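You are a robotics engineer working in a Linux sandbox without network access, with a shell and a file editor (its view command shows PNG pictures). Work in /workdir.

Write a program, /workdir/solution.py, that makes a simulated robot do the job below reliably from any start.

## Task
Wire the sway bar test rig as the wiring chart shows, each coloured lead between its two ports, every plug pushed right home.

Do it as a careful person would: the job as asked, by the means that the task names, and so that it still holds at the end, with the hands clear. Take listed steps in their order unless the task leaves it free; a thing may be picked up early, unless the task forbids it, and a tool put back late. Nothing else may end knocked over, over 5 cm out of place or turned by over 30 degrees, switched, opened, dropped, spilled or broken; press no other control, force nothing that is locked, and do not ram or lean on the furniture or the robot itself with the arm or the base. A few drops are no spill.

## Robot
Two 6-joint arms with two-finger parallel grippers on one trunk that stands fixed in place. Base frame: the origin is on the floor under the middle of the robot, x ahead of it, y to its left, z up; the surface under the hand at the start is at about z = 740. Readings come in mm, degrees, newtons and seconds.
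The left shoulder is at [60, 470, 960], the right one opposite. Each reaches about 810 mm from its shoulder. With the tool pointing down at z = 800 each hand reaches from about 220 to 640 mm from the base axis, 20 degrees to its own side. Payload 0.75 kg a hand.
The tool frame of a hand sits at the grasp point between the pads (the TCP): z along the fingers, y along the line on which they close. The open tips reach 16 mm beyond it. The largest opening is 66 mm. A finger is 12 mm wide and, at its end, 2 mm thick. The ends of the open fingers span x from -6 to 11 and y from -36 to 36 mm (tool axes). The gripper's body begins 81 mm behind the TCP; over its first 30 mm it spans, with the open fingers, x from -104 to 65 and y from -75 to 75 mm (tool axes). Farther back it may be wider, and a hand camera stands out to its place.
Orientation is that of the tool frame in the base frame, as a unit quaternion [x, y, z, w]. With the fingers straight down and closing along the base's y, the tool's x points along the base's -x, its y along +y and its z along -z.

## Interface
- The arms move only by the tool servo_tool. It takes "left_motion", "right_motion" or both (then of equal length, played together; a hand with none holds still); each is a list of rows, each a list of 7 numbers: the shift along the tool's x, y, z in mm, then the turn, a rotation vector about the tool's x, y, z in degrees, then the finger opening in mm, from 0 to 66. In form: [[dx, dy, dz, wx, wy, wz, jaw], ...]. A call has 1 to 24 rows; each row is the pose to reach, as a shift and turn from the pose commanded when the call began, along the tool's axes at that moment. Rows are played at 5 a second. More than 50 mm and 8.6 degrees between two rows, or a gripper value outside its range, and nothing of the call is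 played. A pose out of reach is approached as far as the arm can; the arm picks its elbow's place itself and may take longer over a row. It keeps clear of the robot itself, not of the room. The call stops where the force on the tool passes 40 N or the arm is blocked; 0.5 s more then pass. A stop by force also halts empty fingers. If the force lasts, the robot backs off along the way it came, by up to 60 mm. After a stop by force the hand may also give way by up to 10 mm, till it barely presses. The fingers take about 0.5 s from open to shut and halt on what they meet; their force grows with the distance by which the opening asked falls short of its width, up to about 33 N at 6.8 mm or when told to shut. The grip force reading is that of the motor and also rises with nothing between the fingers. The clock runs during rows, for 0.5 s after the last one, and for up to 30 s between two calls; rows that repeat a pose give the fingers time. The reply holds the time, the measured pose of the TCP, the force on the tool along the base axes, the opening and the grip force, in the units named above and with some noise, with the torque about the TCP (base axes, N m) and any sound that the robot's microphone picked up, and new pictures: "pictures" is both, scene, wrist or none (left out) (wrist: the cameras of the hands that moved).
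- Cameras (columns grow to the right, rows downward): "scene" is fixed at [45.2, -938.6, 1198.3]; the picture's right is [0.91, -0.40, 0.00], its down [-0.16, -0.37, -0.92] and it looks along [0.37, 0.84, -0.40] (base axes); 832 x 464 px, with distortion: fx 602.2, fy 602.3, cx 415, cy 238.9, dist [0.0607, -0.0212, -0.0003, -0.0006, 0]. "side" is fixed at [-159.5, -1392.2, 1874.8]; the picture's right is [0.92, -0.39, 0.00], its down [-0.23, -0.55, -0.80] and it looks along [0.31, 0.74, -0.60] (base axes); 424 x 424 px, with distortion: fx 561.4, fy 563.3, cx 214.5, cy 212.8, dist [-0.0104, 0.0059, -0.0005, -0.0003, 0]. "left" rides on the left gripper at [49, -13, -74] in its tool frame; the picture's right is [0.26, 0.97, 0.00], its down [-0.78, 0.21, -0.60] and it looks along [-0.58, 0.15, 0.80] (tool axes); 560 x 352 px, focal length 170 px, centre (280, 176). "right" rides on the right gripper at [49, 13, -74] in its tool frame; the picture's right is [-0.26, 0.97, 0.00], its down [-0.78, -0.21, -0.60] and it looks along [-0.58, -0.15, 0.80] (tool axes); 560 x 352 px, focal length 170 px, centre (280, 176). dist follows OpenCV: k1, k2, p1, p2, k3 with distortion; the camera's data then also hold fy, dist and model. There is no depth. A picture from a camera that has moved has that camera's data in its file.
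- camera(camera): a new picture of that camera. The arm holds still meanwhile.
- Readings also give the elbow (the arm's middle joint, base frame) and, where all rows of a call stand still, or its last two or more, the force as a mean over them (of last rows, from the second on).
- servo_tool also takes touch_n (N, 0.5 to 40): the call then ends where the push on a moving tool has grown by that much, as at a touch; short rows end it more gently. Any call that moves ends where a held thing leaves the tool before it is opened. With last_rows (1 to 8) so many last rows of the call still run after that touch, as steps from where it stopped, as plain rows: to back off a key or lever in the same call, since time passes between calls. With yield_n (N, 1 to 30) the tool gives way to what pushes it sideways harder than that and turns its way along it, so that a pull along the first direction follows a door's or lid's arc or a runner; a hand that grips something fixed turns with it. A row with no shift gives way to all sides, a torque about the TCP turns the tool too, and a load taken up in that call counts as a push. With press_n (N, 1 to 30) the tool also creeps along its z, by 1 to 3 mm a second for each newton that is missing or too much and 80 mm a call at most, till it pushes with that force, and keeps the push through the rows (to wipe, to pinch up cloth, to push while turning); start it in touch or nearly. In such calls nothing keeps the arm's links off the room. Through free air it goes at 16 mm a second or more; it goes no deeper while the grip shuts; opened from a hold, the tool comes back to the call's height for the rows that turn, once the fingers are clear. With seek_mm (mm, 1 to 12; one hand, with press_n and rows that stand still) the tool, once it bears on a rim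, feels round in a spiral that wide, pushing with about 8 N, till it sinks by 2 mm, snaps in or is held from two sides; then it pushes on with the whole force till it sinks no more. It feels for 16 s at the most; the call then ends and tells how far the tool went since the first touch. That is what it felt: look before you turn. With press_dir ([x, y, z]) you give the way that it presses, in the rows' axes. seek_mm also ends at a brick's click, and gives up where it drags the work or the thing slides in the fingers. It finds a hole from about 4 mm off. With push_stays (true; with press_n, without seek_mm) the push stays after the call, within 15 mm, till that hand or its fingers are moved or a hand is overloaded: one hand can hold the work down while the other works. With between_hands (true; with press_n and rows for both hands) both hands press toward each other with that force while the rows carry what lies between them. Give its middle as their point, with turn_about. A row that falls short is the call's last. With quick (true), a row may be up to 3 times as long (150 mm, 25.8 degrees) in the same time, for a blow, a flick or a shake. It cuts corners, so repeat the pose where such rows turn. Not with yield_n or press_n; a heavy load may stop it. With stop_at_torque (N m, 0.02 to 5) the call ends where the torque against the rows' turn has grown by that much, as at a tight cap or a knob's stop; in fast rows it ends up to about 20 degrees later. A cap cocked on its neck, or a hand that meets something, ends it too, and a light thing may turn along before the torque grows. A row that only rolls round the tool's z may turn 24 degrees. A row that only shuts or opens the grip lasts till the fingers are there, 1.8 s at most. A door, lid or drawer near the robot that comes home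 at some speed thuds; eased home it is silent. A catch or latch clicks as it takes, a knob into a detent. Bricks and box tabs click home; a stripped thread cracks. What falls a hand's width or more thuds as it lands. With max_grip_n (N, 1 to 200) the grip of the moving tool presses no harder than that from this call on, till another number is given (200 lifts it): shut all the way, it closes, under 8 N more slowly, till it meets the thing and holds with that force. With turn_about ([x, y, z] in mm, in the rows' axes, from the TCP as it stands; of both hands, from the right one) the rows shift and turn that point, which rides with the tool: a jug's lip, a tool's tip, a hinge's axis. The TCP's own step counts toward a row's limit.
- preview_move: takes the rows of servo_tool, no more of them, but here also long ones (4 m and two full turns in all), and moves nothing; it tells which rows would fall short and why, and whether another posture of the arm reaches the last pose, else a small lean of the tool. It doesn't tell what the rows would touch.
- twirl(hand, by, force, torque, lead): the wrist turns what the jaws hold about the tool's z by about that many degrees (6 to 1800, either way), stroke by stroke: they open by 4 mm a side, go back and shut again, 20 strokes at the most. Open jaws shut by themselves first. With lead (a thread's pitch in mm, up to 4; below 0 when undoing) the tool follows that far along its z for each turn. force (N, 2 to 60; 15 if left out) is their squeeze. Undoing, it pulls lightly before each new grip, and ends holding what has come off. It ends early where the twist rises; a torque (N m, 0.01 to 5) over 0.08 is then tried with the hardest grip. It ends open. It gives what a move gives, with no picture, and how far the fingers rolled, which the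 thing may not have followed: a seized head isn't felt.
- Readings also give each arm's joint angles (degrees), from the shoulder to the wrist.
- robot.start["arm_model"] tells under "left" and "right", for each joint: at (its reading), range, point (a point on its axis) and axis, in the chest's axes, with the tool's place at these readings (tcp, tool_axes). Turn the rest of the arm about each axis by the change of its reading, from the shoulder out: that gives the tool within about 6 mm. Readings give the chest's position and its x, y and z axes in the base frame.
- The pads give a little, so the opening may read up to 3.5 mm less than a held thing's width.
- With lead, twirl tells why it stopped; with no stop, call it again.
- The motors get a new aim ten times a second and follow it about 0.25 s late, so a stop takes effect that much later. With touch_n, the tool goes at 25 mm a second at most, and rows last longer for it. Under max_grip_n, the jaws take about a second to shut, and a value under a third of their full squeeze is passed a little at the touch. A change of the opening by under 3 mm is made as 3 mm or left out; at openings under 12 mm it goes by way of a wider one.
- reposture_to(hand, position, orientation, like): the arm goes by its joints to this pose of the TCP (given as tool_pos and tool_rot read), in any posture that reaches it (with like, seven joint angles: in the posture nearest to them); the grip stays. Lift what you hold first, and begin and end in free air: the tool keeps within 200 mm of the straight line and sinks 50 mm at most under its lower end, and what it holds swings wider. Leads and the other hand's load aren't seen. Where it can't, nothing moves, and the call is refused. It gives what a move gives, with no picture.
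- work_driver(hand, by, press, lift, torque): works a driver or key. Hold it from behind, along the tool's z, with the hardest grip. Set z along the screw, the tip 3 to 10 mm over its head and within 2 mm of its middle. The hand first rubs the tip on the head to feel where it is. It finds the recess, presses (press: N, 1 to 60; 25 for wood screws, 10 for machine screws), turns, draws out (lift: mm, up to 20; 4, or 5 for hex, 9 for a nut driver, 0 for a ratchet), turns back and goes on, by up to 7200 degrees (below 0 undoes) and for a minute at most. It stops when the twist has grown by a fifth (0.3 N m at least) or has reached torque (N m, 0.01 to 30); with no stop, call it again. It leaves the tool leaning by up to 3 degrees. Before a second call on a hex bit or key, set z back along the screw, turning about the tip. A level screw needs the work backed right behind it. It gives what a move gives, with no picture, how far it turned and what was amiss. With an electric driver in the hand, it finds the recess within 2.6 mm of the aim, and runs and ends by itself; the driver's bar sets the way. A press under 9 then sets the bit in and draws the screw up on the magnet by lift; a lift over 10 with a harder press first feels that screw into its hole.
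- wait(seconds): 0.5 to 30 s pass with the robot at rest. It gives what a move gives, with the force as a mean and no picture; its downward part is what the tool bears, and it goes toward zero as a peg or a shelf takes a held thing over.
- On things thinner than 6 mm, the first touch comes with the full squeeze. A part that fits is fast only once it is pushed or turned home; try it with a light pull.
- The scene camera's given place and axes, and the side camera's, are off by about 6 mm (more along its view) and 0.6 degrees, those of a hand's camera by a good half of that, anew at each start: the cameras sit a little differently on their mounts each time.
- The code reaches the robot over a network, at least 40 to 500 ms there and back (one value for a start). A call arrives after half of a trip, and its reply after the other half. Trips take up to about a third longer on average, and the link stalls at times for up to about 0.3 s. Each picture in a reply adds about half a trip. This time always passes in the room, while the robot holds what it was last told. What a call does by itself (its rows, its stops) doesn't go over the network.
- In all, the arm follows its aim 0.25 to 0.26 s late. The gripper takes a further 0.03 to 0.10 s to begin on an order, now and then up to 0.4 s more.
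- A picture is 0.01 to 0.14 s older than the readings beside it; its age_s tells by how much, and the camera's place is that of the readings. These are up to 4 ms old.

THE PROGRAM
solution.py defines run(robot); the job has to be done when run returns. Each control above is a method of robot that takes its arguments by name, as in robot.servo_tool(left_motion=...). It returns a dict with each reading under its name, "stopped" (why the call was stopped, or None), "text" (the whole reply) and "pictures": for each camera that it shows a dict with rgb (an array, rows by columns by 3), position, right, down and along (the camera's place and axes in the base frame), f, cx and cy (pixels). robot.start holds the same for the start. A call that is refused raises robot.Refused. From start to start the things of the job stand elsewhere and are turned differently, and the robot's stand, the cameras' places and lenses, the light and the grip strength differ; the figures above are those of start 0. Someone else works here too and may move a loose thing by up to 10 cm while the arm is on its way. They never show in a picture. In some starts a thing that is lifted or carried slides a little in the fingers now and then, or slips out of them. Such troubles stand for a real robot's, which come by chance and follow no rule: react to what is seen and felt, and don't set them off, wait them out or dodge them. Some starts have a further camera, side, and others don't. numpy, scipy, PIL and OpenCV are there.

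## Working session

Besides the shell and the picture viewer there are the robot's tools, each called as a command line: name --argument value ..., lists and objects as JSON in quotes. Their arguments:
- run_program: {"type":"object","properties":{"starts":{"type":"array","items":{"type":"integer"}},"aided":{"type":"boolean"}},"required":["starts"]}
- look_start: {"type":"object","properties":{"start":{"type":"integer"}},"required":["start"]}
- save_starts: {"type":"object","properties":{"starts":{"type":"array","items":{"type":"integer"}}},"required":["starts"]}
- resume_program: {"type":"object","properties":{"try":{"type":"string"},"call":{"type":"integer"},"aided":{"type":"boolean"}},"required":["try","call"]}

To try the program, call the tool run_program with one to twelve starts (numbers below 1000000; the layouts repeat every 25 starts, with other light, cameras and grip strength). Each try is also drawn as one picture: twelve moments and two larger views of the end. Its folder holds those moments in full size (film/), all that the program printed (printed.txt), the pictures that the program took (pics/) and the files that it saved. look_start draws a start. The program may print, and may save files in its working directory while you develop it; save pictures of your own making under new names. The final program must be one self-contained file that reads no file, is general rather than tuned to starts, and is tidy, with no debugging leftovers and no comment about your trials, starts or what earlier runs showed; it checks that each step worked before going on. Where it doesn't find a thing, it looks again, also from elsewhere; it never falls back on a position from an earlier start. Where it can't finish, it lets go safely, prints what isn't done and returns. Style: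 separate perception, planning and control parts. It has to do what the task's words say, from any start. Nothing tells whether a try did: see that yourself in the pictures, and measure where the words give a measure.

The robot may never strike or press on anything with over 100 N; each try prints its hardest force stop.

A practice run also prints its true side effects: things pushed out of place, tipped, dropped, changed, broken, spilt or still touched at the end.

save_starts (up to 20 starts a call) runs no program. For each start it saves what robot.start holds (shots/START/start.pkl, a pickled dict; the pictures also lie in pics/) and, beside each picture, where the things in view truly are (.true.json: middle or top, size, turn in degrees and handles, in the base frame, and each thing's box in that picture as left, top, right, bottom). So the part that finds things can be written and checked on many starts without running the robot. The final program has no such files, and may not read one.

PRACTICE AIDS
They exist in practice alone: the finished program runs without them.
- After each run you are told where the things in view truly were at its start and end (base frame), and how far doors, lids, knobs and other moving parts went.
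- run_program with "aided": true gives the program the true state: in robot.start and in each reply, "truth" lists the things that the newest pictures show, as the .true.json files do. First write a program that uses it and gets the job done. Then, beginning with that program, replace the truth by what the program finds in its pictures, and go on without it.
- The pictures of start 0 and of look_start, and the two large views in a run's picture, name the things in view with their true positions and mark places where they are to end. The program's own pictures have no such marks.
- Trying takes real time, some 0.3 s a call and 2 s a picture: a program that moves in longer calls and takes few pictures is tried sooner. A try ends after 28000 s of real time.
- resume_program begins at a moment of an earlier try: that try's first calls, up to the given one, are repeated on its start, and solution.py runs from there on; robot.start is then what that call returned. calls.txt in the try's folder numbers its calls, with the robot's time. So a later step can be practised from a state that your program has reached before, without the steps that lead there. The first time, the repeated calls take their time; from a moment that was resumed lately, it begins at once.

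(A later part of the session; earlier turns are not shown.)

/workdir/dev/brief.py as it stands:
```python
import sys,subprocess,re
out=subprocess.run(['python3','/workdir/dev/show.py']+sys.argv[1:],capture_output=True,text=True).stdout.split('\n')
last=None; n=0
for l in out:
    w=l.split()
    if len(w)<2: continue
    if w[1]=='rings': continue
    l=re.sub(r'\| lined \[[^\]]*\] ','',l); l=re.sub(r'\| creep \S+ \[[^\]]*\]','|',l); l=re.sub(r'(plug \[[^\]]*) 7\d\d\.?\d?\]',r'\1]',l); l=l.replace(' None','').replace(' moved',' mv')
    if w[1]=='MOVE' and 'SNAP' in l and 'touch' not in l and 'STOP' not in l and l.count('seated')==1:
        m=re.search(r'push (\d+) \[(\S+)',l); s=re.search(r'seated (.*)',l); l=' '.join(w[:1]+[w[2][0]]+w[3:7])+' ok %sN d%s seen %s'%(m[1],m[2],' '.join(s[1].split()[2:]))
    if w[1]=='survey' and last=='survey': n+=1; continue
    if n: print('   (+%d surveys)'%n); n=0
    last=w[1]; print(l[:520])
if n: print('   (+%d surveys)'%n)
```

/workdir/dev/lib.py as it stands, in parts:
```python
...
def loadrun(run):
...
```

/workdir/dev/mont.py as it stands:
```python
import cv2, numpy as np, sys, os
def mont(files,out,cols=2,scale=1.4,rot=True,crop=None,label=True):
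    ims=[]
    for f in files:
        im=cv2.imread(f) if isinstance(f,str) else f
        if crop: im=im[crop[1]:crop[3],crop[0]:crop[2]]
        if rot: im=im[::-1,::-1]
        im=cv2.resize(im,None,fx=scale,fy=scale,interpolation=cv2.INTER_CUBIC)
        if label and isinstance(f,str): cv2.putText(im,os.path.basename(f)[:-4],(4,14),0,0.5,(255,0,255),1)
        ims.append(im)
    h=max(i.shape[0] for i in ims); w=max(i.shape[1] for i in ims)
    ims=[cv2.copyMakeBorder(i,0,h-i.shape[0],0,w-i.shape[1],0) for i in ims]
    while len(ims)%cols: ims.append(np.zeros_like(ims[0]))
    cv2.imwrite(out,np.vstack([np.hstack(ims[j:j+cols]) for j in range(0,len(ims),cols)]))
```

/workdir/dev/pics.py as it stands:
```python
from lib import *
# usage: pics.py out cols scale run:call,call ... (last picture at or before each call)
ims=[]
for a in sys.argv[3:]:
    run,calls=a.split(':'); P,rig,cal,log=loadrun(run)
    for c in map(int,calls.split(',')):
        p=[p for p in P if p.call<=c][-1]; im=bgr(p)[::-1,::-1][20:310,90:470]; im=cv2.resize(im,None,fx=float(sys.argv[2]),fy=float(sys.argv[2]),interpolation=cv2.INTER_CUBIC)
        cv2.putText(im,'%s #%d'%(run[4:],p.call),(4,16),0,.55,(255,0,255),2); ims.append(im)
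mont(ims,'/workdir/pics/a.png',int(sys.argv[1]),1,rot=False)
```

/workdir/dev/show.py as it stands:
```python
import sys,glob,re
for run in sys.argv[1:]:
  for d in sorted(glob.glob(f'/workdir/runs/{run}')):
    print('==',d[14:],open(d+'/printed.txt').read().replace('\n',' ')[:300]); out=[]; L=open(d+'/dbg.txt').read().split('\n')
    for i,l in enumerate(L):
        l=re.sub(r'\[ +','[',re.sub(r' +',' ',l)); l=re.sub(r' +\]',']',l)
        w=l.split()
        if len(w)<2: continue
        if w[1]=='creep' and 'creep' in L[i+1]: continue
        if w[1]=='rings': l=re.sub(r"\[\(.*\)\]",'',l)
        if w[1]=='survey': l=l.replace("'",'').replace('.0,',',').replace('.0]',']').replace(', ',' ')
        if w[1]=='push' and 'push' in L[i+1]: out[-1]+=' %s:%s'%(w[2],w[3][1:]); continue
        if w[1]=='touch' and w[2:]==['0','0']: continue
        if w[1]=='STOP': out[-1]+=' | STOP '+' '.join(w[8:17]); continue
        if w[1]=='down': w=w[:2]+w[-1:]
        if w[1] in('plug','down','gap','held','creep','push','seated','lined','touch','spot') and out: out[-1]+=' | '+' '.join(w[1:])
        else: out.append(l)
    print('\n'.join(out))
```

```bash
cd /workdir/dev && cat > b2.sh <<'EOF'
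#!/bin/bash
for r in "$@"; do python3 /workdir/dev/brief.py $r | grep -v " ok [0-9]*N" | grep -v "^68 survey" | sed -E 's/(\| seated [0-9]+ [a-z]+ [0-9. -]+){4,}.*$/| (inspect)/; s/All six.*home\./OK/; s/STOP the force on the tool passed its limit at/STOP/g; s/Seat\(snapped=(.)[a-z]+, home=(.)[a-z]+, depth=([0-9]+|None)[0-9.]*\)/\1\2 \3/' | cut -c1-330; done
EOF
chmod +x b2.sh; ./b2.sh 017_start8 017_start31 017_start34 017_start27 017_start32 017_start36; grep -h "seated 3 " ../runs/017_start8/dbg.txt;  python3 brief.py 017_start8 | grep "white"| tail -3 | cut -c1-200
```

```text
== 017_start8 OK calls 621 clock 1005.3 real 1515 setbacks 1 
70 MOVE left red [469.4 75.4] 2 0.36 | plug [468.8 75.9] -30.28 mv [-0.8 0.1] 0.95 grip [-4. 1.4] 26 0.00 | down -0.23 | gap 12.80 | 5:6.4 | push 8 [10.4 0. 1.2]
91 room 10.92 10:14.1 | push 12 [15.8 0.6 -0.] SNAP | seated 2 red 14.05 0.89 184.93
101 MOVE left white [453.7 16.9] 3 0.78 | plug [452.2 16.3] 19.33 mv [-1.7 -0.1] 0.94 grip [-4. 1.4] 26 0.00 | down -0.47 | gap 12.80 | 5:4.9 | push 8 [9.1 0.2 0.7]
127 room 11.18 10:11.2 12:12.5 14:13.5 14:17.4 | push 16 [18.8 0.8 -0.9] SNAP | seated 3 white 5.72 0.73 186.29
141 MOVE right black [471.7 -160.2] 7 0.63 | plug [470.6 -161.1] 21.77 mv [-1.5 -0.4] 0.90 grip [-4. 1.4] 26 0.00 | down 0.73 | gap 12.80 | 5:0.3 8:5.6 | push 10 [10.4 0.1 0.9]
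160 room 8.74 10:11.7 12:12.7 14:14.8 14:17.8 | push 16 [19.1 -0.1 -1.7] SNAP | seated 7 black 16.01 0.86 247.02
173 MOVE right blue [384.7 -364.1] 11 0.61 | plug [384.2 -364.2] 14.71 mv [-0.6 -0.] 0.97 grip [-4. 0.3] 26 0.00 | down 0.20 | gap 12.80 | 5:-1.3 8:5.7 | push 10 [10.8 -0.4 1.5]
191 room 0.46 10:14.9 | push 12 [15.6 -0.4 0.2] SNAP | seated 11 blue 15.07 0.94 264.06
199 PRESS 11 TF 15 | down 0.89 | gap 12.80 10:14.8 12:15.6 14:16. 14:17.3 | push 16 [18.8 -0.2 -1.6] | seated 11 blue 14.59 0.93 273.37
218 MOVE right green [479.3 -332.6] 10 0.47 | plug [478.3 -333.3] 30.85 mv [-1.3 -0.1] 0.95 grip [-4. 1.4] 26 0.00 | down 0.34 | gap 12.80 | 5:3.5 | push 8 [9. -0.4 1.1]
236 room 9.90 10:13. 12:15.8 | push 14 [15.8 -0.6 -0.6] SNAP | seated 10 green 14.99 0.94 269.03
247 MOVE right white [472.7 -36.8] 8 1.08 | plug [472.1 -36.4] 9.46 mv [-0.6 0.5] 0.95 grip [-4. 1.4] 26 0.00 | down 2.22 | gap 12.80 | 5:6.3 | push 8 [10.6 0.1 1.1]
265 room 8.10 10:12.2 12:16.1 | push 14 [16.7 -0.4 0.] SNAP | seated 8 white 13.27 0.91 292.29
276 MOVE right black [450.3 -108.2] 4 0.42 | plug [448.6 -108.9] 17.74 mv [-1.7 -0.1] 0.90 grip [-4. 1.4] 26 0.00 | down 1.79 | gap 12.80 | 5:1.3 | push 8 [8.2 -0.3 0.9]
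298 room 8.53 10:14.6 | push 12 [15.4 0. 0.4] SNAP | seated 4 black 15.03 0.75 58.47
308 MOVE right green [441.7 -292.9] 5 0.02 | plug [440.2 -293.7] 18.43 mv [-1.7 -0.4] 0.95 grip [-4. 0.3] 26 0.00 | down 0.92 | gap 12.80 | 5:1.6 8:4.8 | push 10 [8.8 -0.2 -0.2]
327 room 3.16 10:15.1 | push 12 [15.9 0. -0.3] SNAP | seated 5 green 14.84 0.91 173.05
337 MOVE right blue [476.8 -504.] 9 0.03 | plug [475.9 -503.] -38.06 mv [-1.3 0.2] 0.94 grip [-4. 1.4] 26 0.03 | down -0.42 | gap 12.80 | 5:3.3 | push 8 [7.7 -0.1 1.1]
354 room 12.86 10:12.5 12:15.1 | push 14 [15.5 -0.3 0.] SNAP | seated 9 blue 15.22 0.94 260.18
366 MOVE left red [507.8 127.2] LAYOUT left 0.04 | plug [506.8 127.7] -30.85 mv [-1.1 -0.1] 0.95 grip [-4. 1.4] 26 0.00 | down 1.16 | gap 12.80 | spot [391.1 67.2 750.6] 0.00
388 MOVE left yellow [460.4 245.7] 1 0.52 | plug [459.5 244.8] 34.38 mv [-1.2 -0.3] 0.94 grip [-4. 1.4] 26 0.00 | down 0.91 | gap 12.80 | 5:-0.7 | push 8 [-1.1 -2.1 -6.7] | touch 0 3 | 5:0.4 | push 8 [8.3 0.8 -1.1]
413 room 11.94 10:14. | push 12 [15.5 0.6 -2.4] SNAP | seated 1 yellow 14.30 0.92 283.74
423 MOVE left yellow [480.9 205.8] LAYOUT right 6.58 | plug [480.6 205.2] 43.85 mv [-0.6 -0.2] 0.96 grip [-4. 0.3] 26 0.00 | down -0.49 | gap 12.80 | spot [361.1 10. 750.6] -45.00
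443 MOVE left red [466.4 13.8] 0 1.77 | plug [465.8 14.2] -10.07 mv [-0.6 0.3] 0.83 grip [-10. 5.4] 20 1.47 | down 1.04 | gap 12.80 | STOP
451 SETBACK the arm was stopped on its way | spot [431.1 206.4 750.6] 45.00 | STOP | STOP
479 survey [(red [472 56] -10 0.78) (yellow [386 50] -68 0.78)]
482 MOVE left red [470.8 52.9] 0 0.05 | plug [470.1 53.1] -8.77 mv [-0.7 0.] 0.92 grip [-4. 1.4] 26 0.01 | down -0.07 | gap 12.80 | 5:-1.7 | push 8 [-1.8 -1.4 -6.6] | touch 0 3 | 5:2.4 | push 8 [7.4 0.6 -3.1]
510 room 10.32 10:9. 12:9.5 14:10.1 14:11.2 16:13.6 18:16.3 | push 20 [16.6 0.5 -5.] SNAP | seated 0 red 15.35 0.93 264.18
527 MOVE left yellow [389. 100.8] LAYOUT right 2.70 | plug [387.7 100.5] -76.83 mv [0. -1.3] 0.92 grip [2. 1.4] 26 0.19 | down 0.54 | gap 12.80 | spot [371.1 5. 750.6] -45.00
548 MOVE right yellow [363.5 29.3] 6 0.89 | plug [364.3 29.5] -71.62 mv [0. 0.7] 0.85 grip [-10. 0.] 26 0.30 | down -2.15 | gap 12.80 | 5:5.2 | push 8 [9.7 -0.4 -2.7]
570 room 1.52 | push 10 [14.5 -0.4 -1.9] | seated 6 yellow 10.95 0.92 350.29
577 PRESS 6 FF 10 | down -0.96 | gap 12.80 10:12.8 12:14.6 14:17.4 | push 14 [18.8 -0.2 -1.3] SNAP | (inspect)
== 017_start31 OK calls 663 clock 1062.9 real 1925 setbacks 1 
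70 MOVE left yellow [427.9 159.9] 1 0.52 | plug [426.5 160.4] -23.20 mv [-1.6 -0.1] 0.93 grip [-4. 1.4] 26 0.00 | down 0.04 | gap 12.70 | 5:5. | push 8 [9.8 0.4 0.1]
92 room 9.87 10:11.8 12:13.4 14:16.8 | push 14 [17.2 0.6 -1.2] SNAP | seated 1 yellow 13.45 0.92 309.92
105 MOVE right green [505.2 -338.2] 10 0.36 | plug [504.3 -338.8] 15.88 mv [-1. -0.3] 0.95 grip [-4. 1.4] 26 0.00 | down 0.85 | gap 12.70 | | push 5 [8. -0.2 0.5]
126 room 9.22 10:15.6 | push 12 [16.3 0. -0.4] SNAP | seated 10 green 15.15 0.93 275.23
136 MOVE right blue [427. -410.3] 11 0.44 | plug [426.2 -410.5] 33.97 mv [-0.8 0.2] 0.95 grip [-4. 1.4] 26 0.02 | down 1.14 | gap 12.70 | 5:1.2 | push 8 [8.9 0.3 1.3]
154 room 9.44 10:12. 12:16.5 | push 14 [17.6 -0.1 -1.1] SNAP | seated 11 blue 15.30 0.93 268.06
166 MOVE left red [451.4 97.4] 2 1.16 | plug [450.3 96.9] 4.03 mv [-1.1 -0.4] 0.95 grip [-4. 1.4] 26 0.00 | down 1.31 | gap 12.70 | 5:4.6 | push 8 [8.6 0.5 0.5]
184 room 9.90 10:11.2 12:12.4 14:13.4 14:15.7 16:19.1 | push 18 [19.3 0.5 -1.3] SNAP | seated 2 red 13.42 0.89 213.13
199 MOVE right black [469.6 -201.8] 7 2.08 | plug [469.5 -202.1] 16.68 mv [-0.2 -0.3] 0.89 grip [-4. 1.4] 26 0.00 | down 0.46 | gap 12.70 | 5:7.1 | push 8 [10.5 0.5 0.4]
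221 room 9.97 10:11.9 12:13.3 14:15.8 14:18.6 | push 16 [19.5 0.5 -1.1] SNAP | seated 7 black 16.75 0.83 252.59
234 MOVE right white [431.5 -49.7] 8 2.09 | plug [431. -49.9] -7.94 mv [-0.5 -0.2] 0.95 grip [-4. 1.4] 26 0.02 | down 2.23 | gap 12.70 | | push 5 [8.7 0.3 0.3]
251 room 10.11 10:15. 12:17.8 | push 14 [18.3 0.4 -0.8] SNAP | seated 8 white 13.98 0.92 297.03
262 MOVE right green [489.2 -284.8] 5 4.02 | plug [488.2 -285.3] 12.95 mv [-1. -0.3] 0.95 grip [-4. 1.4] 26 0.00 | down 0.03 | gap 12.70 | 5:7.5 | push 8 [9.6 0.9 0.4]
288 room 10.37 10:10.7 12:13.1 14:15.6 | push 14 [15.9 1.1 -0.8] SNAP | seated 5 green 14.85 0.90 185.65
300 MOVE right blue [471.3 -466.] 9 0.04 | plug [471.3 -466.6] -15.93 mv [0.1 -0.6] 0.95 grip [-4. 1.4] 26 0.04 | down 0.52 | gap 12.70 | 5:-1.1 8:4.1 | push 10 [8.5 0.4 1.3]
318 room 10.42 10:10.7 12:13.7 14:16.2 | push 14 [17.1 0.4 -0.5] SNAP | seated 9 blue 15.16 0.94 273.41
330 MOVE right black [455.7 -147.6] 4 5.79 | plug [455.1 -147.7] 0.39 mv [-0.6 -0.] 0.90 grip [-4. 1.4] 26 0.00 | down 0.35 | gap 13.00 | 5:6.7 | push 8 [10.5 0.4 0.5]
356 room 9.84 10:12.6 12:16.1 | push 14 [16.5 1.1 -0.4] SNAP | seated 4 black 17.88 0.77 21.42
368 MOVE left yellow [450.6 211.7] LAYOUT left 0.09 | plug [449.5 212.2] -20.55 mv [-1.2 0.1] 0.93 grip [-4. 1.4] 26 0.00 | down 0.32 | gap 12.70 | spot [362.3 301.7 747.1] 45.00
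388 MOVE left red [460.2 46.5] 0 0.36 | plug [460.3 47.3] 50.44 mv [0.7 0.4] 0.96 grip [-1. 4.3] 20 0.84 | down 4.30 | gap 12.70 | 5:4.9 | push 8 [9.9 0.3 -0.]
406 room 0.64 10:12.6 | push 12 [13.6 0.4 -1.] | seated 0 red 11.58 0.94 336.51
414 PRESS 0 FF 11 | down 0.29 | gap 12.70 10:12.8 12:16.5 | push 14 [17.5 0.7 -1.5] SNAP | seated 0 red 15.57 0.93 273.42
431 MOVE left white [465.9 151.] 3 1.27 | plug [469.2 155.4] 45.41 mv [5.4 0.8] 0.92 grip [-4. 1.4] 20 0.10 | down 5.13 | gap 14.60 | STOP
439 SETBACK the arm was stopped on its way | spot [412.3 237. 747.1] 45.00 | STOP
467 survey [(white [476 137] 11 0.87) (yellow [364 310] 85 0.8)]
470 MOVE left white [475.3 133.4] 3 0.15 | plug [476.7 133.8] 15.68 mv [1.5 -0.] 0.98 grip [-4. 1.4] 26 0.00 | down 0.19 | gap 13.00 | 5:2.3 | push 8 [2.1 2.6 -3.8] | touch 0 3 | 5:6.9 | push 8 [11.4 0.6 -2.6]
507 room 10.70 10:13.8 12:16.1 14:18.5 | push 14 [18.7 0.6 -5.] SNAP | seated 3 white 6.52 0.87 197.46
519 MOVE left yellow [364. 310.] LAYOUT right 2.56 | plug [364.4 309.3] 85.74 mv [-0.7 -0.4] 0.95 grip [-4. 1.4] 26 0.00 | down 0.61 | gap 13.00 | spot [352.3 15. 747.1] -45.00
540 MOVE left yellow [399.5 131.3] LAYOUT right 2.68 | plug [398.9 131.] 9.49 mv [-0.6 -0.2] 0.90 grip [-4. 1.4] 26 0.00 | down 0.52 | gap 13.20 | spot [412.3 -70. 747.1] -45.00
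561 MOVE right yellow [409.7 -64.4] 6 0.15 | plug [409.9 -65.1] -42.53 mv [0.7 -0.4] 0.93 grip [-4. 1.4] 26 0.03 | down 0.51 | gap 13.00 | 5:2.4 | push 8 [2.4 2.8 -8.1] | touch 0 3 | 5:2.6 | push 8 [2.6 -1.4 -9.4] | touch 0 -3 | 5:2.6 | push 8 [2.4 1.4 -5.9] | touch 0 6 | 5:4.1 | push 8 [10.8 0.4 -5.1]
623 room 14.31 10:13.4 12:14.7 14:15.3 14:17.3 16:20.4 | push 18 [20.8 0.8 -7.5] SNAP | (inspect)
== 017_start34 OK calls 591 clock 955.5 real 1459 setbacks 0 
71 MOVE right blue [454.8 -411.4] 11 0.41 | plug [454.1 -412.] 5.74 mv [-0.7 -0.5] 0.97 grip [-4. 0.3] 26 0.00 | down 0.55 | gap 13.00 | 5:2.4 | push 8 [8.3 0.2 1.1]
88 room -0.02 10:10.4 12:14.5 | push 14 [14.8 0.2 -0.] SNAP | seated 11 blue 14.91 0.94 262.23
97 PRESS 11 TF 14 | down 1.65 | gap 13.00 10:14.4 12:15.3 14:15.8 14:17. | push 16 [19. -0.4 -0.8] | seated 11 blue 14.63 0.94 264.52
116 MOVE right green [446.6 -331.7] 10 0.53 | plug [446.2 -332.7] 24.68 mv [-0.8 -0.8] 0.97 grip [-4. 0.3] 26 0.00 | down 0.35 | gap 13.00 | 5:4.6 | push 8 [10.3 0.2 0.7]
138 room 4.98 10:15.4 | push 12 [16. 0.2 -0.1] SNAP | seated 10 green 15.00 0.94 263.27
149 MOVE left red [503.6 80.6] 2 0.77 | plug [502.8 81.1] -25.44 mv [-1. 0.2] 0.95 grip [-4. 1.4] 26 0.01 | down 0.85 | gap 13.00 | 5:-0.2 | push 8 [6.4 0.4 0.6]
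171 room 10.46 10:10.6 12:12.2 14:16. | push 14 [16.8 0.6 -0.4] SNAP | seated 2 red 13.85 0.89 189.00
183 MOVE left yellow [459.4 187.1] 1 0.20 | plug [458.3 187.5] -17.13 mv [-1.1 0.1] 0.94 grip [-4. 1.4] 26 0.00 | down 2.81 | gap 13.00 | 5:4. | push 8 [9.6 0.7 0.9]
204 room 7.41 10:14.4 | push 12 [14.9 0.6 -0.] SNAP | seated 1 yellow 12.74 0.90 304.22
215 MOVE right black [495.8 -153.8] LAYOUT right 0.15 | plug [495.2 -154.1] -2.18 mv [-0.6 -0.3] 0.90 grip [-4. 1.4] 26 0.00 | down 2.15 | gap 13.00 | spot [385.4 -123.8 746.9] 0.00
235 MOVE right black [494. -209.4] 7 0.73 | plug [493.3 -210.] -0.97 mv [-0.7 -0.6] 0.90 grip [-4. 1.4] 26 0.00 | down 0.25 | gap 13.00 | 5:5.4 | push 8 [10.4 0.2 1.2]
252 room 8.59 10:14.3 | push 12 [14.9 -0.2 0.1] SNAP | seated 7 black 16.03 0.86 249.54
263 MOVE left red [478.2 31.8] 0 4.07 | plug [478. 32.1] -11.30 mv [-0.3 0.3] 0.95 grip [-4. 1.4] 26 0.00 | down 4.63 | gap 13.00 | 5:2.7 | push 8 [6.7 0.6 0.5]
288 room 4.68 10:9.8 12:11.4 14:15.4 | push 14 [16. 0.5 0.1] SNAP | seated 0 red 14.41 0.93 283.20
300 MOVE left white [502. -28.6] 3 0.81 | plug [501. -28.5] -16.32 mv [-1. -0.2] 0.93 grip [-4. 2.2] 26 0.00 | down 0.97 | gap 13.00 | 5:0.5 8:3.8 | push 10 [10.3 0.2 0.1]
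318 room 9.53 10:12.6 12:16. | push 14 [17.6 0.1 -0.1] SNAP | seated 3 white 9.66 0.75 150.17
330 MOVE right white [485.9 -80.9] 8 1.10 | plug [485.6 -81.1] -16.69 mv [-0.2 -0.3] 0.95 grip [-4. 1.4] 26 0.10 | down 0.40 | gap 13.00 | 5:7.5 | push 8 [13.1 0.1 1.5]
348 room 9.21 10:15.8 | push 12 [16.1 -0. 0.3] SNAP | seated 8 white 12.21 0.91 311.12
358 MOVE right black [412.5 -88.6] 4 0.42 | plug [410.6 -91.] 38.15 mv [-3. -0.7] 0.84 grip [-4. 1.4] 26 0.00 | down 0.20 | gap 12.80 | 5:0. 8:2.6 | push 10 [5.9 -0.3 -1.4] | touch 0 3 | 5:-2.5 8:1.9 | push 10 [7. -0.5 -2.]
390 room 9.72 10:8.5 12:9.4 14:10. 14:12. 16:14.5 | push 18 [15.5 -0.4 -3.6] SNAP | seated 4 black 14.93 0.72 41.07
404 MOVE right green [423.4 -280.5] 5 0.02 | plug [423.1 -281.1] 18.03 mv [-0.5 -0.4] 0.97 grip [-4. 0.3] 26 0.00 | down 1.07 | gap 13.00 | 5:6. | push 8 [9.5 0.2 0.8]
426 room 3.01 10:10.6 12:11.6 | push 14 [13.8 0.2 0.4] | STOP | push 14 [16.9 1.2 -2.] SNAP | seated 5 green 14.95 0.91 160.93
436 PRESS 5 TF 14 | down 0.77 | gap 13.00 10:14.2 12:14.5 14:14.7 14:15.2 | push 16 [16. -0.3 0.2] | seated 5 green 15.02 0.91 161.67
455 MOVE right blue [460.2 -468.7] 9 0.04 | plug [460. -469.5] -22.03 mv [0.1 -0.8] 0.97 grip [-4. 0.3] 26 0.00 | down 0.74 | gap 13.00 | 5:4.3 | push 8 [9.8 0.2 0.4]
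481 room 5.75 10:11.9 12:14.7 | push 14 [16.1 -0. -0.8] SNAP | seated 9 blue 14.89 0.94 263.21
493 MOVE left yellow [481.7 137.7] LAYOUT right 2.71 | plug [480. 137.8] 2.81 mv [-1.7 0.2] 0.93 grip [-4. 1.4] 26 0.00 | down 0.90 | gap 13.00 | spot [375.4 0. 746.9] -45.00
514 MOVE right yellow [377.8 -3.3] 6 0.06 | plug [378.5 -2.6] -68.89 mv [-0.4 0.9] 0.86 grip [-4. 0.3] 26 0.00 | down 0.84 | gap 13.00 | 5:3.5 | push 8 [9.9 0.1 0.7]
538 room 2.33 10:15.3 | push 12 [15.8 -0.1 -0.3] SNAP | seated 6 yellow 15.53 0.92 269.37
546 PRESS 6 TF 15 | down -3.24 | gap 13.00 10:15.1 12:16.1 14:16.8 14:18.8 | push 16 [21.9 -0.2 -3.2] | (inspect)
== 017_start27 OK calls 565 clock 887.5 real 1306 setbacks 0 
70 MOVE left red [449.8 64.7] 2 0.67 | plug [449. 64.2] 16.79 mv [-0.9 -0.2] 0.95 grip [-4. 1.4] 26 0.00 | down -0.12 | gap 12.80 | | push 5 [8.6 -0.1 0.5]
91 room 10.06 10:12.4 12:16.5 | push 14 [17.2 -0. -0.9] SNAP | seated 2 red 14.73 0.91 194.01
104 MOVE left white [452.1 4.5] 3 0.77 | plug [452. 4.3] -3.43 mv [-0.1 -0.3] 0.95 grip [-4. 1.4] 26 0.00 | down 0.96 | gap 12.80 | 5:6.4 | push 8 [11.2 -0.1 0.5]
126 room 9.78 10:12.6 12:15. 14:17.8 | push 14 [18.3 0.2 -1.3] SNAP | seated 3 white 11.60 0.78 122.45
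141 MOVE right blue [478.1 -411.4] 11 0.37 | plug [476.6 -411.5] -1.58 mv [-1.5 -0.1] 0.95 grip [-4. 1.4] 26 0.01 | down 0.50 | gap 13.00 | 5:6.1 | push 8 [11.4 0.2 0.7]
167 room 11.01 10:15.3 | push 12 [16.8 0.1 -0.4] SNAP | seated 11 blue 15.39 0.94 258.03
177 MOVE right green [518.2 -322.] 10 0.41 | plug [516.5 -322.3] 10.85 mv [-1.7 0.1] 0.95 grip [-4. 1.4] 26 0.00 | down 1.98 | gap 12.80 | 5:1.1 | push 8 [8.7 0.1 2.4]
199 room 9.78 10:13. 12:16.3 | push 14 [17.6 0.4 0.1] SNAP | seated 10 green 15.39 0.94 257.51
210 MOVE right black [433.7 -167.3] 7 0.56 | plug [433.5 -167.3] -38.92 mv [-0.1 -0.1] 0.91 grip [-4. 1.4] 26 0.01 | down -0.01 | gap 13.00 | 5:7.2 | push 8 [11.8 0.5 0.7]
232 room 6.58 10:15.2 | push 12 [16.8 0.3 0.2] SNAP | seated 7 black 16.07 0.87 249.88
242 MOVE right green [507.5 -267.] LAYOUT right 0.02 | plug [506. -267.4] 10.89 mv [-1.5 -0.1] 0.95 grip [-4. 1.4] 26 0.00 | down 0.89 | gap 12.80 | spot [391.5 -227. 750.] 45.00
262 MOVE right blue [477. -467.4] 9 0.02 | plug [475.9 -467.3] -1.81 mv [-1.1 0.] 0.97 grip [-4. 0.3] 26 0.00 | down -0.45 | gap 12.80 | 5:-0. | push 8 [8.8 0.5 1.3]
280 room 4.46 10:15.6 | push 12 [16.6 0.3 -0.5] SNAP | seated 9 blue 15.22 0.93 264.09
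290 MOVE right white [463.5 -77.5] 8 2.06 | plug [462.9 -77.6] -5.37 mv [-0.6 -0.2] 0.95 grip [-4. 1.4] 26 0.00 | down 1.51 | gap 12.80 | | push 5 [9.1 -0. 0.8]
307 room 10.39 10:12.4 12:16.2 | push 14 [17.4 0.2 -0.7] SNAP | seated 8 white 14.41 0.93 278.17
318 MOVE right black [515.9 -119.] 4 0.41 | plug [515.1 -118.9] 20.17 mv [-0.7 0.3] 0.91 grip [-4. 1.4] 26 0.00 | down -0.58 | gap 13.00 | 5:2.3 | push 8 [8. -0.1 -0.1]
340 room 8.41 10:11.9 12:16.2 | push 14 [17.3 0.2 -1.2] SNAP | seated 4 black 15.05 0.76 44.35
351 MOVE right green [395.6 -215.] 5 0.06 | plug [394.7 -215.8] 71.80 mv [-1.1 0.6] 0.96 grip [-4. 1.4] 26 0.00 | down 0.32 | gap 13.00 | 5:1.8 | push 8 [6.9 0.2 0.3]
371 room 9.27 10:9.8 12:11. 14:12.8 14:15.9 16:19.3 | push 18 [20.2 0.5 -1.8] SNAP | seated 5 green 14.73 0.92 170.20
386 MOVE left yellow [465.8 172.5] LAYOUT right 5.04 | plug [464.7 171.8] 28.85 mv [-1.3 -0.1] 0.95 grip [-4. 1.4] 26 0.00 | down 1.16 | gap 12.80 | spot [341.5 50. 748.] 0.00
406 MOVE left red [479.3 146.3] 0 1.61 | plug [478.1 145.6] 45.04 mv [-1.4 0.3] 0.95 grip [-4. 1.4] 26 0.00 | down -0.42 | gap 12.80 | 5:4.4 | push 8 [9.5 -0.5 0.8]
424 room 11.28 10:11.7 12:12.9 14:14.6 14:17.9 | push 16 [19.6 -0.2 -1.8] SNAP | seated 0 red 15.84 0.93 271.16
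437 MOVE left yellow [338. 18.] 1 0.55 | plug [336. 19.6] -45.46 mv [-2.6 -0.3] 0.90 grip [-4. 1.4] 26 0.00 | down 0.60 | gap 12.80 | 5:3.9 | push 8 [7.3 -0.3 -0.9]
455 room 10.92 10:10.3 12:11.9 14:14.7 14:17.5 | push 16 [18. -0.2 -2.3] SNAP | seated 1 yellow 14.19 0.92 299.02
468 MOVE left yellow [438.3 219.1] LAYOUT right 2.54 | plug [436.8 218.3] 6.87 mv [-1.5 -0.6] 0.94 grip [-4. 1.4] 26 0.00 | down 0.54 | gap 12.80 | spot [361.5 -5. 748.] -45.00
489 MOVE right yellow [357.1 4.7] 6 0.58 | plug [356.8 4.4] -102.58 mv [0.4 -0.1] 0.98 grip [-7. 0.] 26 0.57 | down 1.02 | gap 12.80 | 5:6.9 | push 8 [10.5 0.3 -1.2]
513 room -1.18 10:11.8 | push 12 [12.6 0.4 -1.8] | seated 6 yellow 11.81 0.94 330.08
521 PRESS 6 FF 11 | down -1.28 | gap 12.80 10:12.5 12:13.7 14:15.4 | push 14 [17.4 0.5 -1.2] SNAP | (inspect)
== 017_start32 OK calls 564 clock 986.3 real 1250 setbacks 0 
70 MOVE left red [493.7 72.1] 2 0.33 | plug [494.2 70.6] -2.99 mv [0.6 -1.5] 0.95 grip [-4. 1.4] 26 0.00 | down 0.87 | gap 12.90 | 5:7.3 | push 8 [12.9 -0. 0.9]
92 room 10.60 10:15.7 | push 12 [16.1 -0.2 -0.1] SNAP | seated 2 red 14.99 0.92 179.18
103 MOVE right blue [466.4 -397.] 11 0.54 | plug [465.8 -397.] 15.34 mv [-0.6 0.1] 0.97 grip [-4. 0.3] 26 0.00 | down -0.42 | gap 12.90 | 5:3.6 | push 8 [9.7 0.2 0.6]
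121 room 1.45 10:11.8 12:16.1 | push 14 [16.7 0.1 -0.8] SNAP | seated 11 blue 15.27 0.93 264.70
130 PRESS 11 TF 15 | down -0.94 | gap 12.90 10:15. 12:15.8 14:17.2 14:19.4 | push 16 [22.6 0.4 -2.9] | seated 11 blue 15.07 0.93 266.30
149 MOVE right green [504.9 -329.4] 10 0.41 | plug [503.7 -329.8] 18.52 mv [-1.2 -0.] 0.96 grip [-4. 1.4] 26 0.00 | down 1.16 | gap 12.90 | 5:6.5 | push 8 [11.3 0.3 1.2]
167 room 9.79 10:16. | push 12 [16.6 0.2 -0.3] SNAP | seated 10 green 15.27 0.93 264.81
179 MOVE right white [463.3 -98.4] 3 1.07 | plug [462.5 -98.3] 13.33 mv [-0.7 0.2] 0.95 grip [-4. 1.4] 26 0.00 | down 1.29 | gap 12.90 | | push 5 [8.6 -0.4 0.7]
196 room 6.89 10:14.7 | push 12 [15.6 -0.2 -0.3] SNAP | seated 3 white 12.20 0.87 234.00
206 MOVE right black [449.5 -168.] 7 1.38 | plug [448.4 -167.6] 0.32 mv [-1.2 0.4] 0.90 grip [-4. 1.4] 26 0.00 | down 1.11 | gap 12.90 | 5:5.9 | push 8 [10.8 -0. 1.2]
224 room 10.58 10:15.1 | push 12 [16.2 0.1 0.3] SNAP | seated 7 black 16.39 0.87 244.33
235 MOVE left yellow [504.6 224.3] LAYOUT left 0.07 | plug [503.4 224.4] 4.43 mv [-1.2 0.2] 0.94 grip [-4. 1.4] 26 0.00 | down 0.97 | gap 12.90 | spot [360.7 334.3 752.6] -0.00
255 MOVE left red [498. 126.6] 0 0.03 | plug [496.8 126.9] -3.69 mv [-1.2 0.2] 0.95 grip [-4. 1.4] 26 0.01 | down 2.12 | gap 12.90 | 5:4.8 | push 8 [10.2 -0.1 0.5]
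273 room 8.28 10:15.4 | push 12 [16.2 0.1 -0.4] SNAP | seated 0 red 15.17 0.94 279.89
283 MOVE left yellow [365.1 331.1] 1 0.80 | plug [364.3 330.9] 16.74 mv [-0.8 0.] 0.95 grip [-4. 1.4] 26 0.00 | down 0.05 | gap 12.90 | 5:3.3 | push 8 [7.8 0.7 0.6]
300 room 8.62 10:9.6 12:10.6 14:14.6 | push 14 [15.1 0.1 -1.1] SNAP | seated 1 yellow 14.71 0.93 289.52
315 MOVE right black [465.6 -251.1] LAYOUT right 0.22 | plug [464.8 -250.8] -29.05 mv [-0.9 -0.1] 0.88 grip [-4. 1.4] 26 0.04 | down 0.63 | gap 12.90 | spot [380.7 -251.1 748.6] -25.00
335 MOVE right white [472. -50.2] 8 1.08 | plug [471.3 -51.] -57.82 mv [0.3 -1.] 0.96 grip [-10. 0.] 26 0.31 | down -1.87 | gap 12.90 | | push 5 [9.1 0.1 0.8]
356 room 0.72 | push 10 [14.4 0.1 1.4] | seated 8 white 10.34 0.95 354.93
363 PRESS 8 FF 10 | down 1.20 | gap 12.90 10:13.3 | push 12 [13.9 0.2 -0.8] SNAP | seated 8 white 13.86 0.92 292.52
379 MOVE right black [394.4 -267.2] 4 0.46 | plug [393.8 -267.] -67.73 mv [-0.5 -0.5] 0.79 grip [-4. 1.4] 26 0.00 | down -0.63 | gap 12.90 | 5:5.7 | push 8 [10.6 0.2 0.7]
397 room 10.94 10:12.1 12:13.1 14:14.2 14:15.8 16:19.2 | push 18 [21.2 -0.1 -1.2] SNAP | seated 4 black 15.35 0.78 57.55
411 MOVE right green [486.6 -276.6] 5 0.02 | plug [485.5 -277.] 16.60 mv [-1.2 -0.1] 0.95 grip [-4. 1.4] 26 0.00 | down -0.67 | gap 12.90 | 5:6.7 | push 8 [10.8 0.3 0.7]
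433 room 13.21 10:12.6 12:16.4 | push 14 [16.6 -0.1 -0.2] SNAP | seated 5 green 14.55 0.90 175.35
444 MOVE right blue [482.1 -450.7] 9 0.03 | plug [481. -451.] 15.59 mv [-1.1 0.] 0.95 grip [-4. 1.4] 26 0.00 | down 1.07 | gap 12.90 | 5:2.8 | push 8 [9.4 0. 1.3]
460 room 10.09 10:13.1 12:15.7 | push 14 [16.4 0.2 -0.1] SNAP | seated 9 blue 15.24 0.94 267.01
472 MOVE left yellow [408.4 285.1] LAYOUT right 2.60 | plug [408.8 285.8] 43.85 mv [0.8 0.3] 0.95 grip [-4. 1.4] 26 0.00 | down 0.22 | gap 12.90 | spot [390.7 -15. 748.6] -45.00
493 MOVE right yellow [389.5 2.9] 6 0.38 | plug [388.7 3.3] -91.12 mv [-0.4 -0.9] 0.97 grip [-10. 0.] 26 0.30 | down -1.77 | gap 12.90 | 5:4.3 | push 8 [10.2 -0.2 -0.6]
513 room 1.28 10:13.2 | push 12 [14.7 0.1 -2.2] | seated 6 yellow 10.84 0.95 344.67
521 PRESS 6 FF 10 | down -0.05 | gap 12.90 10:13. 12:15.1 | push 14 [15.6 0.2 -0.2] SNAP | (inspect)
== 017_start36 OK calls 578 clock 895.7 real 1410 setbacks 0 
71 MOVE right blue [507.9 -404.] 11 0.30 | plug [507.7 -404.1] 24.33 mv [-0.2 -0.1] 0.96 grip [-4. 1.4] 26 0.00 | down 2.16 | gap 12.80 | 5:4.9 | push 8 [11.2 0.2 1.4]
93 room 6.38 10:15.8 | push 12 [16.8 0.1 0.1] SNAP | seated 11 blue 14.77 0.94 279.43
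103 MOVE right green [439.5 -339.7] 10 0.49 | plug [438.5 -339.6] -1.20 mv [-1. 0.1] 0.95 grip [-4. 1.4] 26 0.01 | down 0.22 | gap 12.80 | 5:0.3 | push 8 [7.3 -0.1 2.]
122 room 10.57 10:10.7 12:14.6 | push 14 [16. 0.3 -0.] SNAP | seated 10 green 13.85 0.94 290.79
133 MOVE right black [448.6 -145.1] 7 1.15 | plug [447.6 -144.5] -36.29 mv [-1.1 -0.1] 0.91 grip [-4. 1.4] 26 0.01 | down 0.27 | gap 12.80 | 5:7.7 | push 8 [10.3 0.2 0.8]
155 room 10.29 10:11.5 12:15.5 | push 14 [16. 0.2 -0.6] SNAP | seated 7 black 15.65 0.88 260.01
167 MOVE left yellow [431.9 74.5] 1 2.87 | plug [431. 75.] -0.74 mv [-0.9 0.5] 0.88 grip [2. 5.4] 26 1.23 | down 1.28 | gap 12.80 | 5:5.5 | push 8 [11. 0.4 0.9]
188 room 4.36 10:14.8 | push 12 [15. -0.3 -0.] SNAP | seated 1 yellow 9.38 0.60 349.37
200 MOVE left red [510.2 23.] 0 0.64 | plug [509.4 22.9] 4.98 mv [-0.8 0.] 0.95 grip [-4. 1.4] 26 0.00 | down 2.11 | gap 12.80 | 5:4.7 | push 8 [9.8 0.2 1.]
218 room 9.19 10:11.8 12:14.7 | push 14 [16.5 0.1 -0.5] SNAP | seated 0 red 15.58 0.93 246.32
248 survey [(green [441 -284] 2 0.99) (blue [531 -455] 23 0.95) (black [465 -242] -15 0.93) (white [408 -36] -12 0.92) (red [505 79] -28 0.91) (white [417 61] 1 0.85) (yellow [495 153] -18 0.61)]
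251 MOVE left white [417.6 60.5] 3 1.09 | plug [416.5 60.5] 2.51 mv [-1.1 -0.] 0.93 grip [-4. 1.4] 26 0.00 | down 0.89 | gap 12.80 | 5:5.4 | push 8 [10.3 -0.3 0.2]
269 room 11.39 10:12. 12:13.2 14:14.4 14:15.9 16:18.7 | push 18 [20.4 -0.9 -1.8] SNAP | seated 3 white 5.66 0.70 186.81
283 MOVE left red [505.9 79.3] 2 4.06 | plug [504.9 79.7] -29.48 mv [-1.1 -0.2] 0.94 grip [-4. 1.4] 26 0.01 | down 0.35 | gap 12.80 | 5:5.1 | push 8 [9.8 -0.1 0.3]
305 room 10.89 10:11.4 12:12.3 14:13.4 14:17.5 | push 16 [18.5 -0.6 -1.2] SNAP | seated 2 red 14.62 0.90 167.53
319 MOVE right green [440.9 -283.4] 5 4.06 | plug [440.1 -283.3] 0.64 mv [-0.8 0.1] 0.95 grip [-4. 1.4] 26 0.00 | down 0.26 | gap 12.80 | 5:1.6 8:4.8 | push 10 [8.8 -0.2 -0.1]
342 room 10.15 10:10.6 12:11.9 14:13. 14:15.3 16:18.7 | push 18 [19.6 0.1 -1.8] SNAP | seated 5 green 14.38 0.91 182.16
356 MOVE right blue [531.5 -455.1] 9 1.43 | plug [531. -455.] 24.25 mv [-0.4 0.3] 0.95 grip [-4. 1.4] 26 0.00 | down 0.90 | gap 12.80 | 5:6.5 | push 8 [9.7 0.2 0.8]
374 room 8.79 10:11.4 12:12.4 14:16.4 | push 14 [16.8 0.1 -0.4] SNAP | seated 9 blue 15.05 0.94 266.68
386 MOVE right black [464.9 -241.1] 4 4.35 | plug [463.9 -240.9] -16.59 mv [-1. -0.1] 0.90 grip [-4. 1.4] 26 0.00 | down 0.27 | gap 12.80 | | push 5 [9.2 -0.2 1.2]
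411 room 9.56 10:13.6 | push 12 [15.4 0.1 0.3] SNAP | seated 4 black 16.45 0.77 34.38
421 MOVE right white [410.6 -40.7] 8 0.05 | plug [409.3 -40.3] -23.60 mv [-1.3 -0.2] 0.95 grip [-4. 1.4] 26 0.02 | down 0.06 | gap 12.80 | | push 5 [8.4 0.1 1.1]
442 room 10.95 10:12.2 12:15.2 | push 14 [16.6 0.2 -0.2] SNAP | seated 8 white 15.25 0.97 271.33
454 MOVE left yellow [498.3 159.5] LAYOUT left 5.69 | plug [498.6 160.5] -18.21 mv [-0. 1.] 0.80 grip [-22. 1.4] 20 4.45 LOOSE | down 0.56 | gap 5.80 | spot [362.9 239.5 747.7] 25.00
474 MOVE left yellow [411.5 281.8] LAYOUT right 2.58 | plug [411.8 281.9] 56.38 mv [0.2 -0.1] 0.93 grip [-4. 1.4] 26 0.00 | down 1.31 | gap 12.80 | spot [372.9 -5. 747.7] -45.00
496 MOVE right yellow [372.1 0.5] 6 0.60 | plug [371.4 1.9] -102.39 mv [-1.2 -1.] 0.87 grip [-10. 0.] 26 0.31 | down -1.30 | gap 12.80 | 5:2.6 8:4.8 | push 10 [6.7 0.1 -2.2]
525 room -0.07 10:9.7 | push 12 [11.7 -0.2 -0.8] | seated 6 yellow 9.91 0.98 360.31
533 PRESS 6 FF 9 | down -1.53 | gap 12.80 10:10.8 12:11.7 14:14. 14:16.6 | push 16 [17.6 0.1 -1.6] SNAP | (inspect)
138   seated 3 white 5.72 0.73 186.29
612   seated 3 white 9.52 0.78 135.75
247 MOVE right white [472.7 -36.8] 8 1.08 | plug [472.1 -36.4] 9.46 mv [-0.6 0.5] 0.95 grip [-4. 1.4] 26 0.00 | down 2.22 | gap 12.80 | 5:6.3 | push 8 [10.6 0.1 1.1]
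265 room 8.10 10:12.2 12:16.1 | push 14 [16.7 -0.4 0.] SNAP | seated 8 white 13.27 0.91 292.29
577 PRESS 6 Seat(snapped=False, home=False, depth=10.951001487305103) | down -0.96 | gap 12.80 10:12.8 12:14.6 14:17.4 | push 14 [18.8 -0.2 -1.3] SNAP | seated 6 yellow 15.98 0.91 255.41 | seated 11 b
```

```bash
cd /workdir && sed -i '/dbg("  room", room)/d' src/f_job.py && cd dev && python3 - <<'EOF'
from lib import *
np.set_printoptions(suppress=True,precision=0,linewidth=200)
for run,cs in (('017_start8',range(449,462)),('017_start31',range(437,447))):
    P,rig,cal,log=loadrun(run); print(run)
    for c in cs:
        n,kw,r=log[c]
        if 'left_motion' in kw: print(c,len(kw['left_motion']),np.array(r['left_tool_pos']),np.array(r['left_ft_force']),r['left_finger_gap'],(r['stopped'] or '')[:18],(r['stopped'] or '')[60:85])
EOF
python3 pics.py 3 1.25 017_start8:443,446,456 017_start31:431,434,444
```

```text
017_start8
449 1 [452.  11. 764.] [-4.  6.  1.] 20.0  
450 3 [452.  10. 764.] [ 0. -1.  1.] 12.8  
451 16 [449.  73. 811.] [ 4. -5. -6.] 12.8 stopped in row 11  its limit at 47 N (the re
452 1 [450.  71. 809.] [ 5. -6. -4.] 12.8  
453 7 [440.  73. 809.] [ 24. -22. -16.] 12.8  
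454 1 [440.  73. 809.] [ 24. -21. -16.] 12.8  
455 16 [445.  74. 814.] [ 13. -13. -12.] 12.8 stopped in row 7 ( ts limit at 47 N (the rea
456 1 [446.  73. 814.] [ 12. -14. -11.] 12.8  
457 3 [448.  68. 816.] [ 5. -3. -5.] 22.4  
458 6 [446.  75. 814.] [ 6. -4. -7.] 25.2 stopped in row 4 ( ts limit at 40 N (the rea
459 10 [366. 284. 872.] [ 4. -3. -2.] 65.6  
460 1 [366. 284. 871.] [ 4. -3. -1.] 65.6  
461 5 [454. 285. 869.] [-4.  2.  0.] 65.6  
017_start31
437 1 [466. 141. 763.] [ 3. -1.  8.] 20.0  
438 3 [466. 141. 763.] [ 2.  1. 10.] 14.6  
439 17 [499. 108. 778.] [ 2. -1.  0.] 14.6 stopped in row 16  its limit at 40 N (the re
440 1 [500. 109. 778.] [-1.  2. -1.] 14.6  
441 8 [456. 134. 812.] [ 19.  -3. -14.] 14.3  
442 1 [456. 134. 813.] [ 18.  -2. -14.] 14.3  
443 13 [452. 159. 816.] [-3.  3.  1.] 0.0 stopped in row 8 ( ts limit at 40 N (the rea
444 1 [454. 157. 815.] [-0.  1. -0.] 0.0  
445 3 [455. 158. 816.] [0. 1. 0.] 21.9  
446 6 [446. 153. 881.] [ 0. -0. -3.] 21.9  
```

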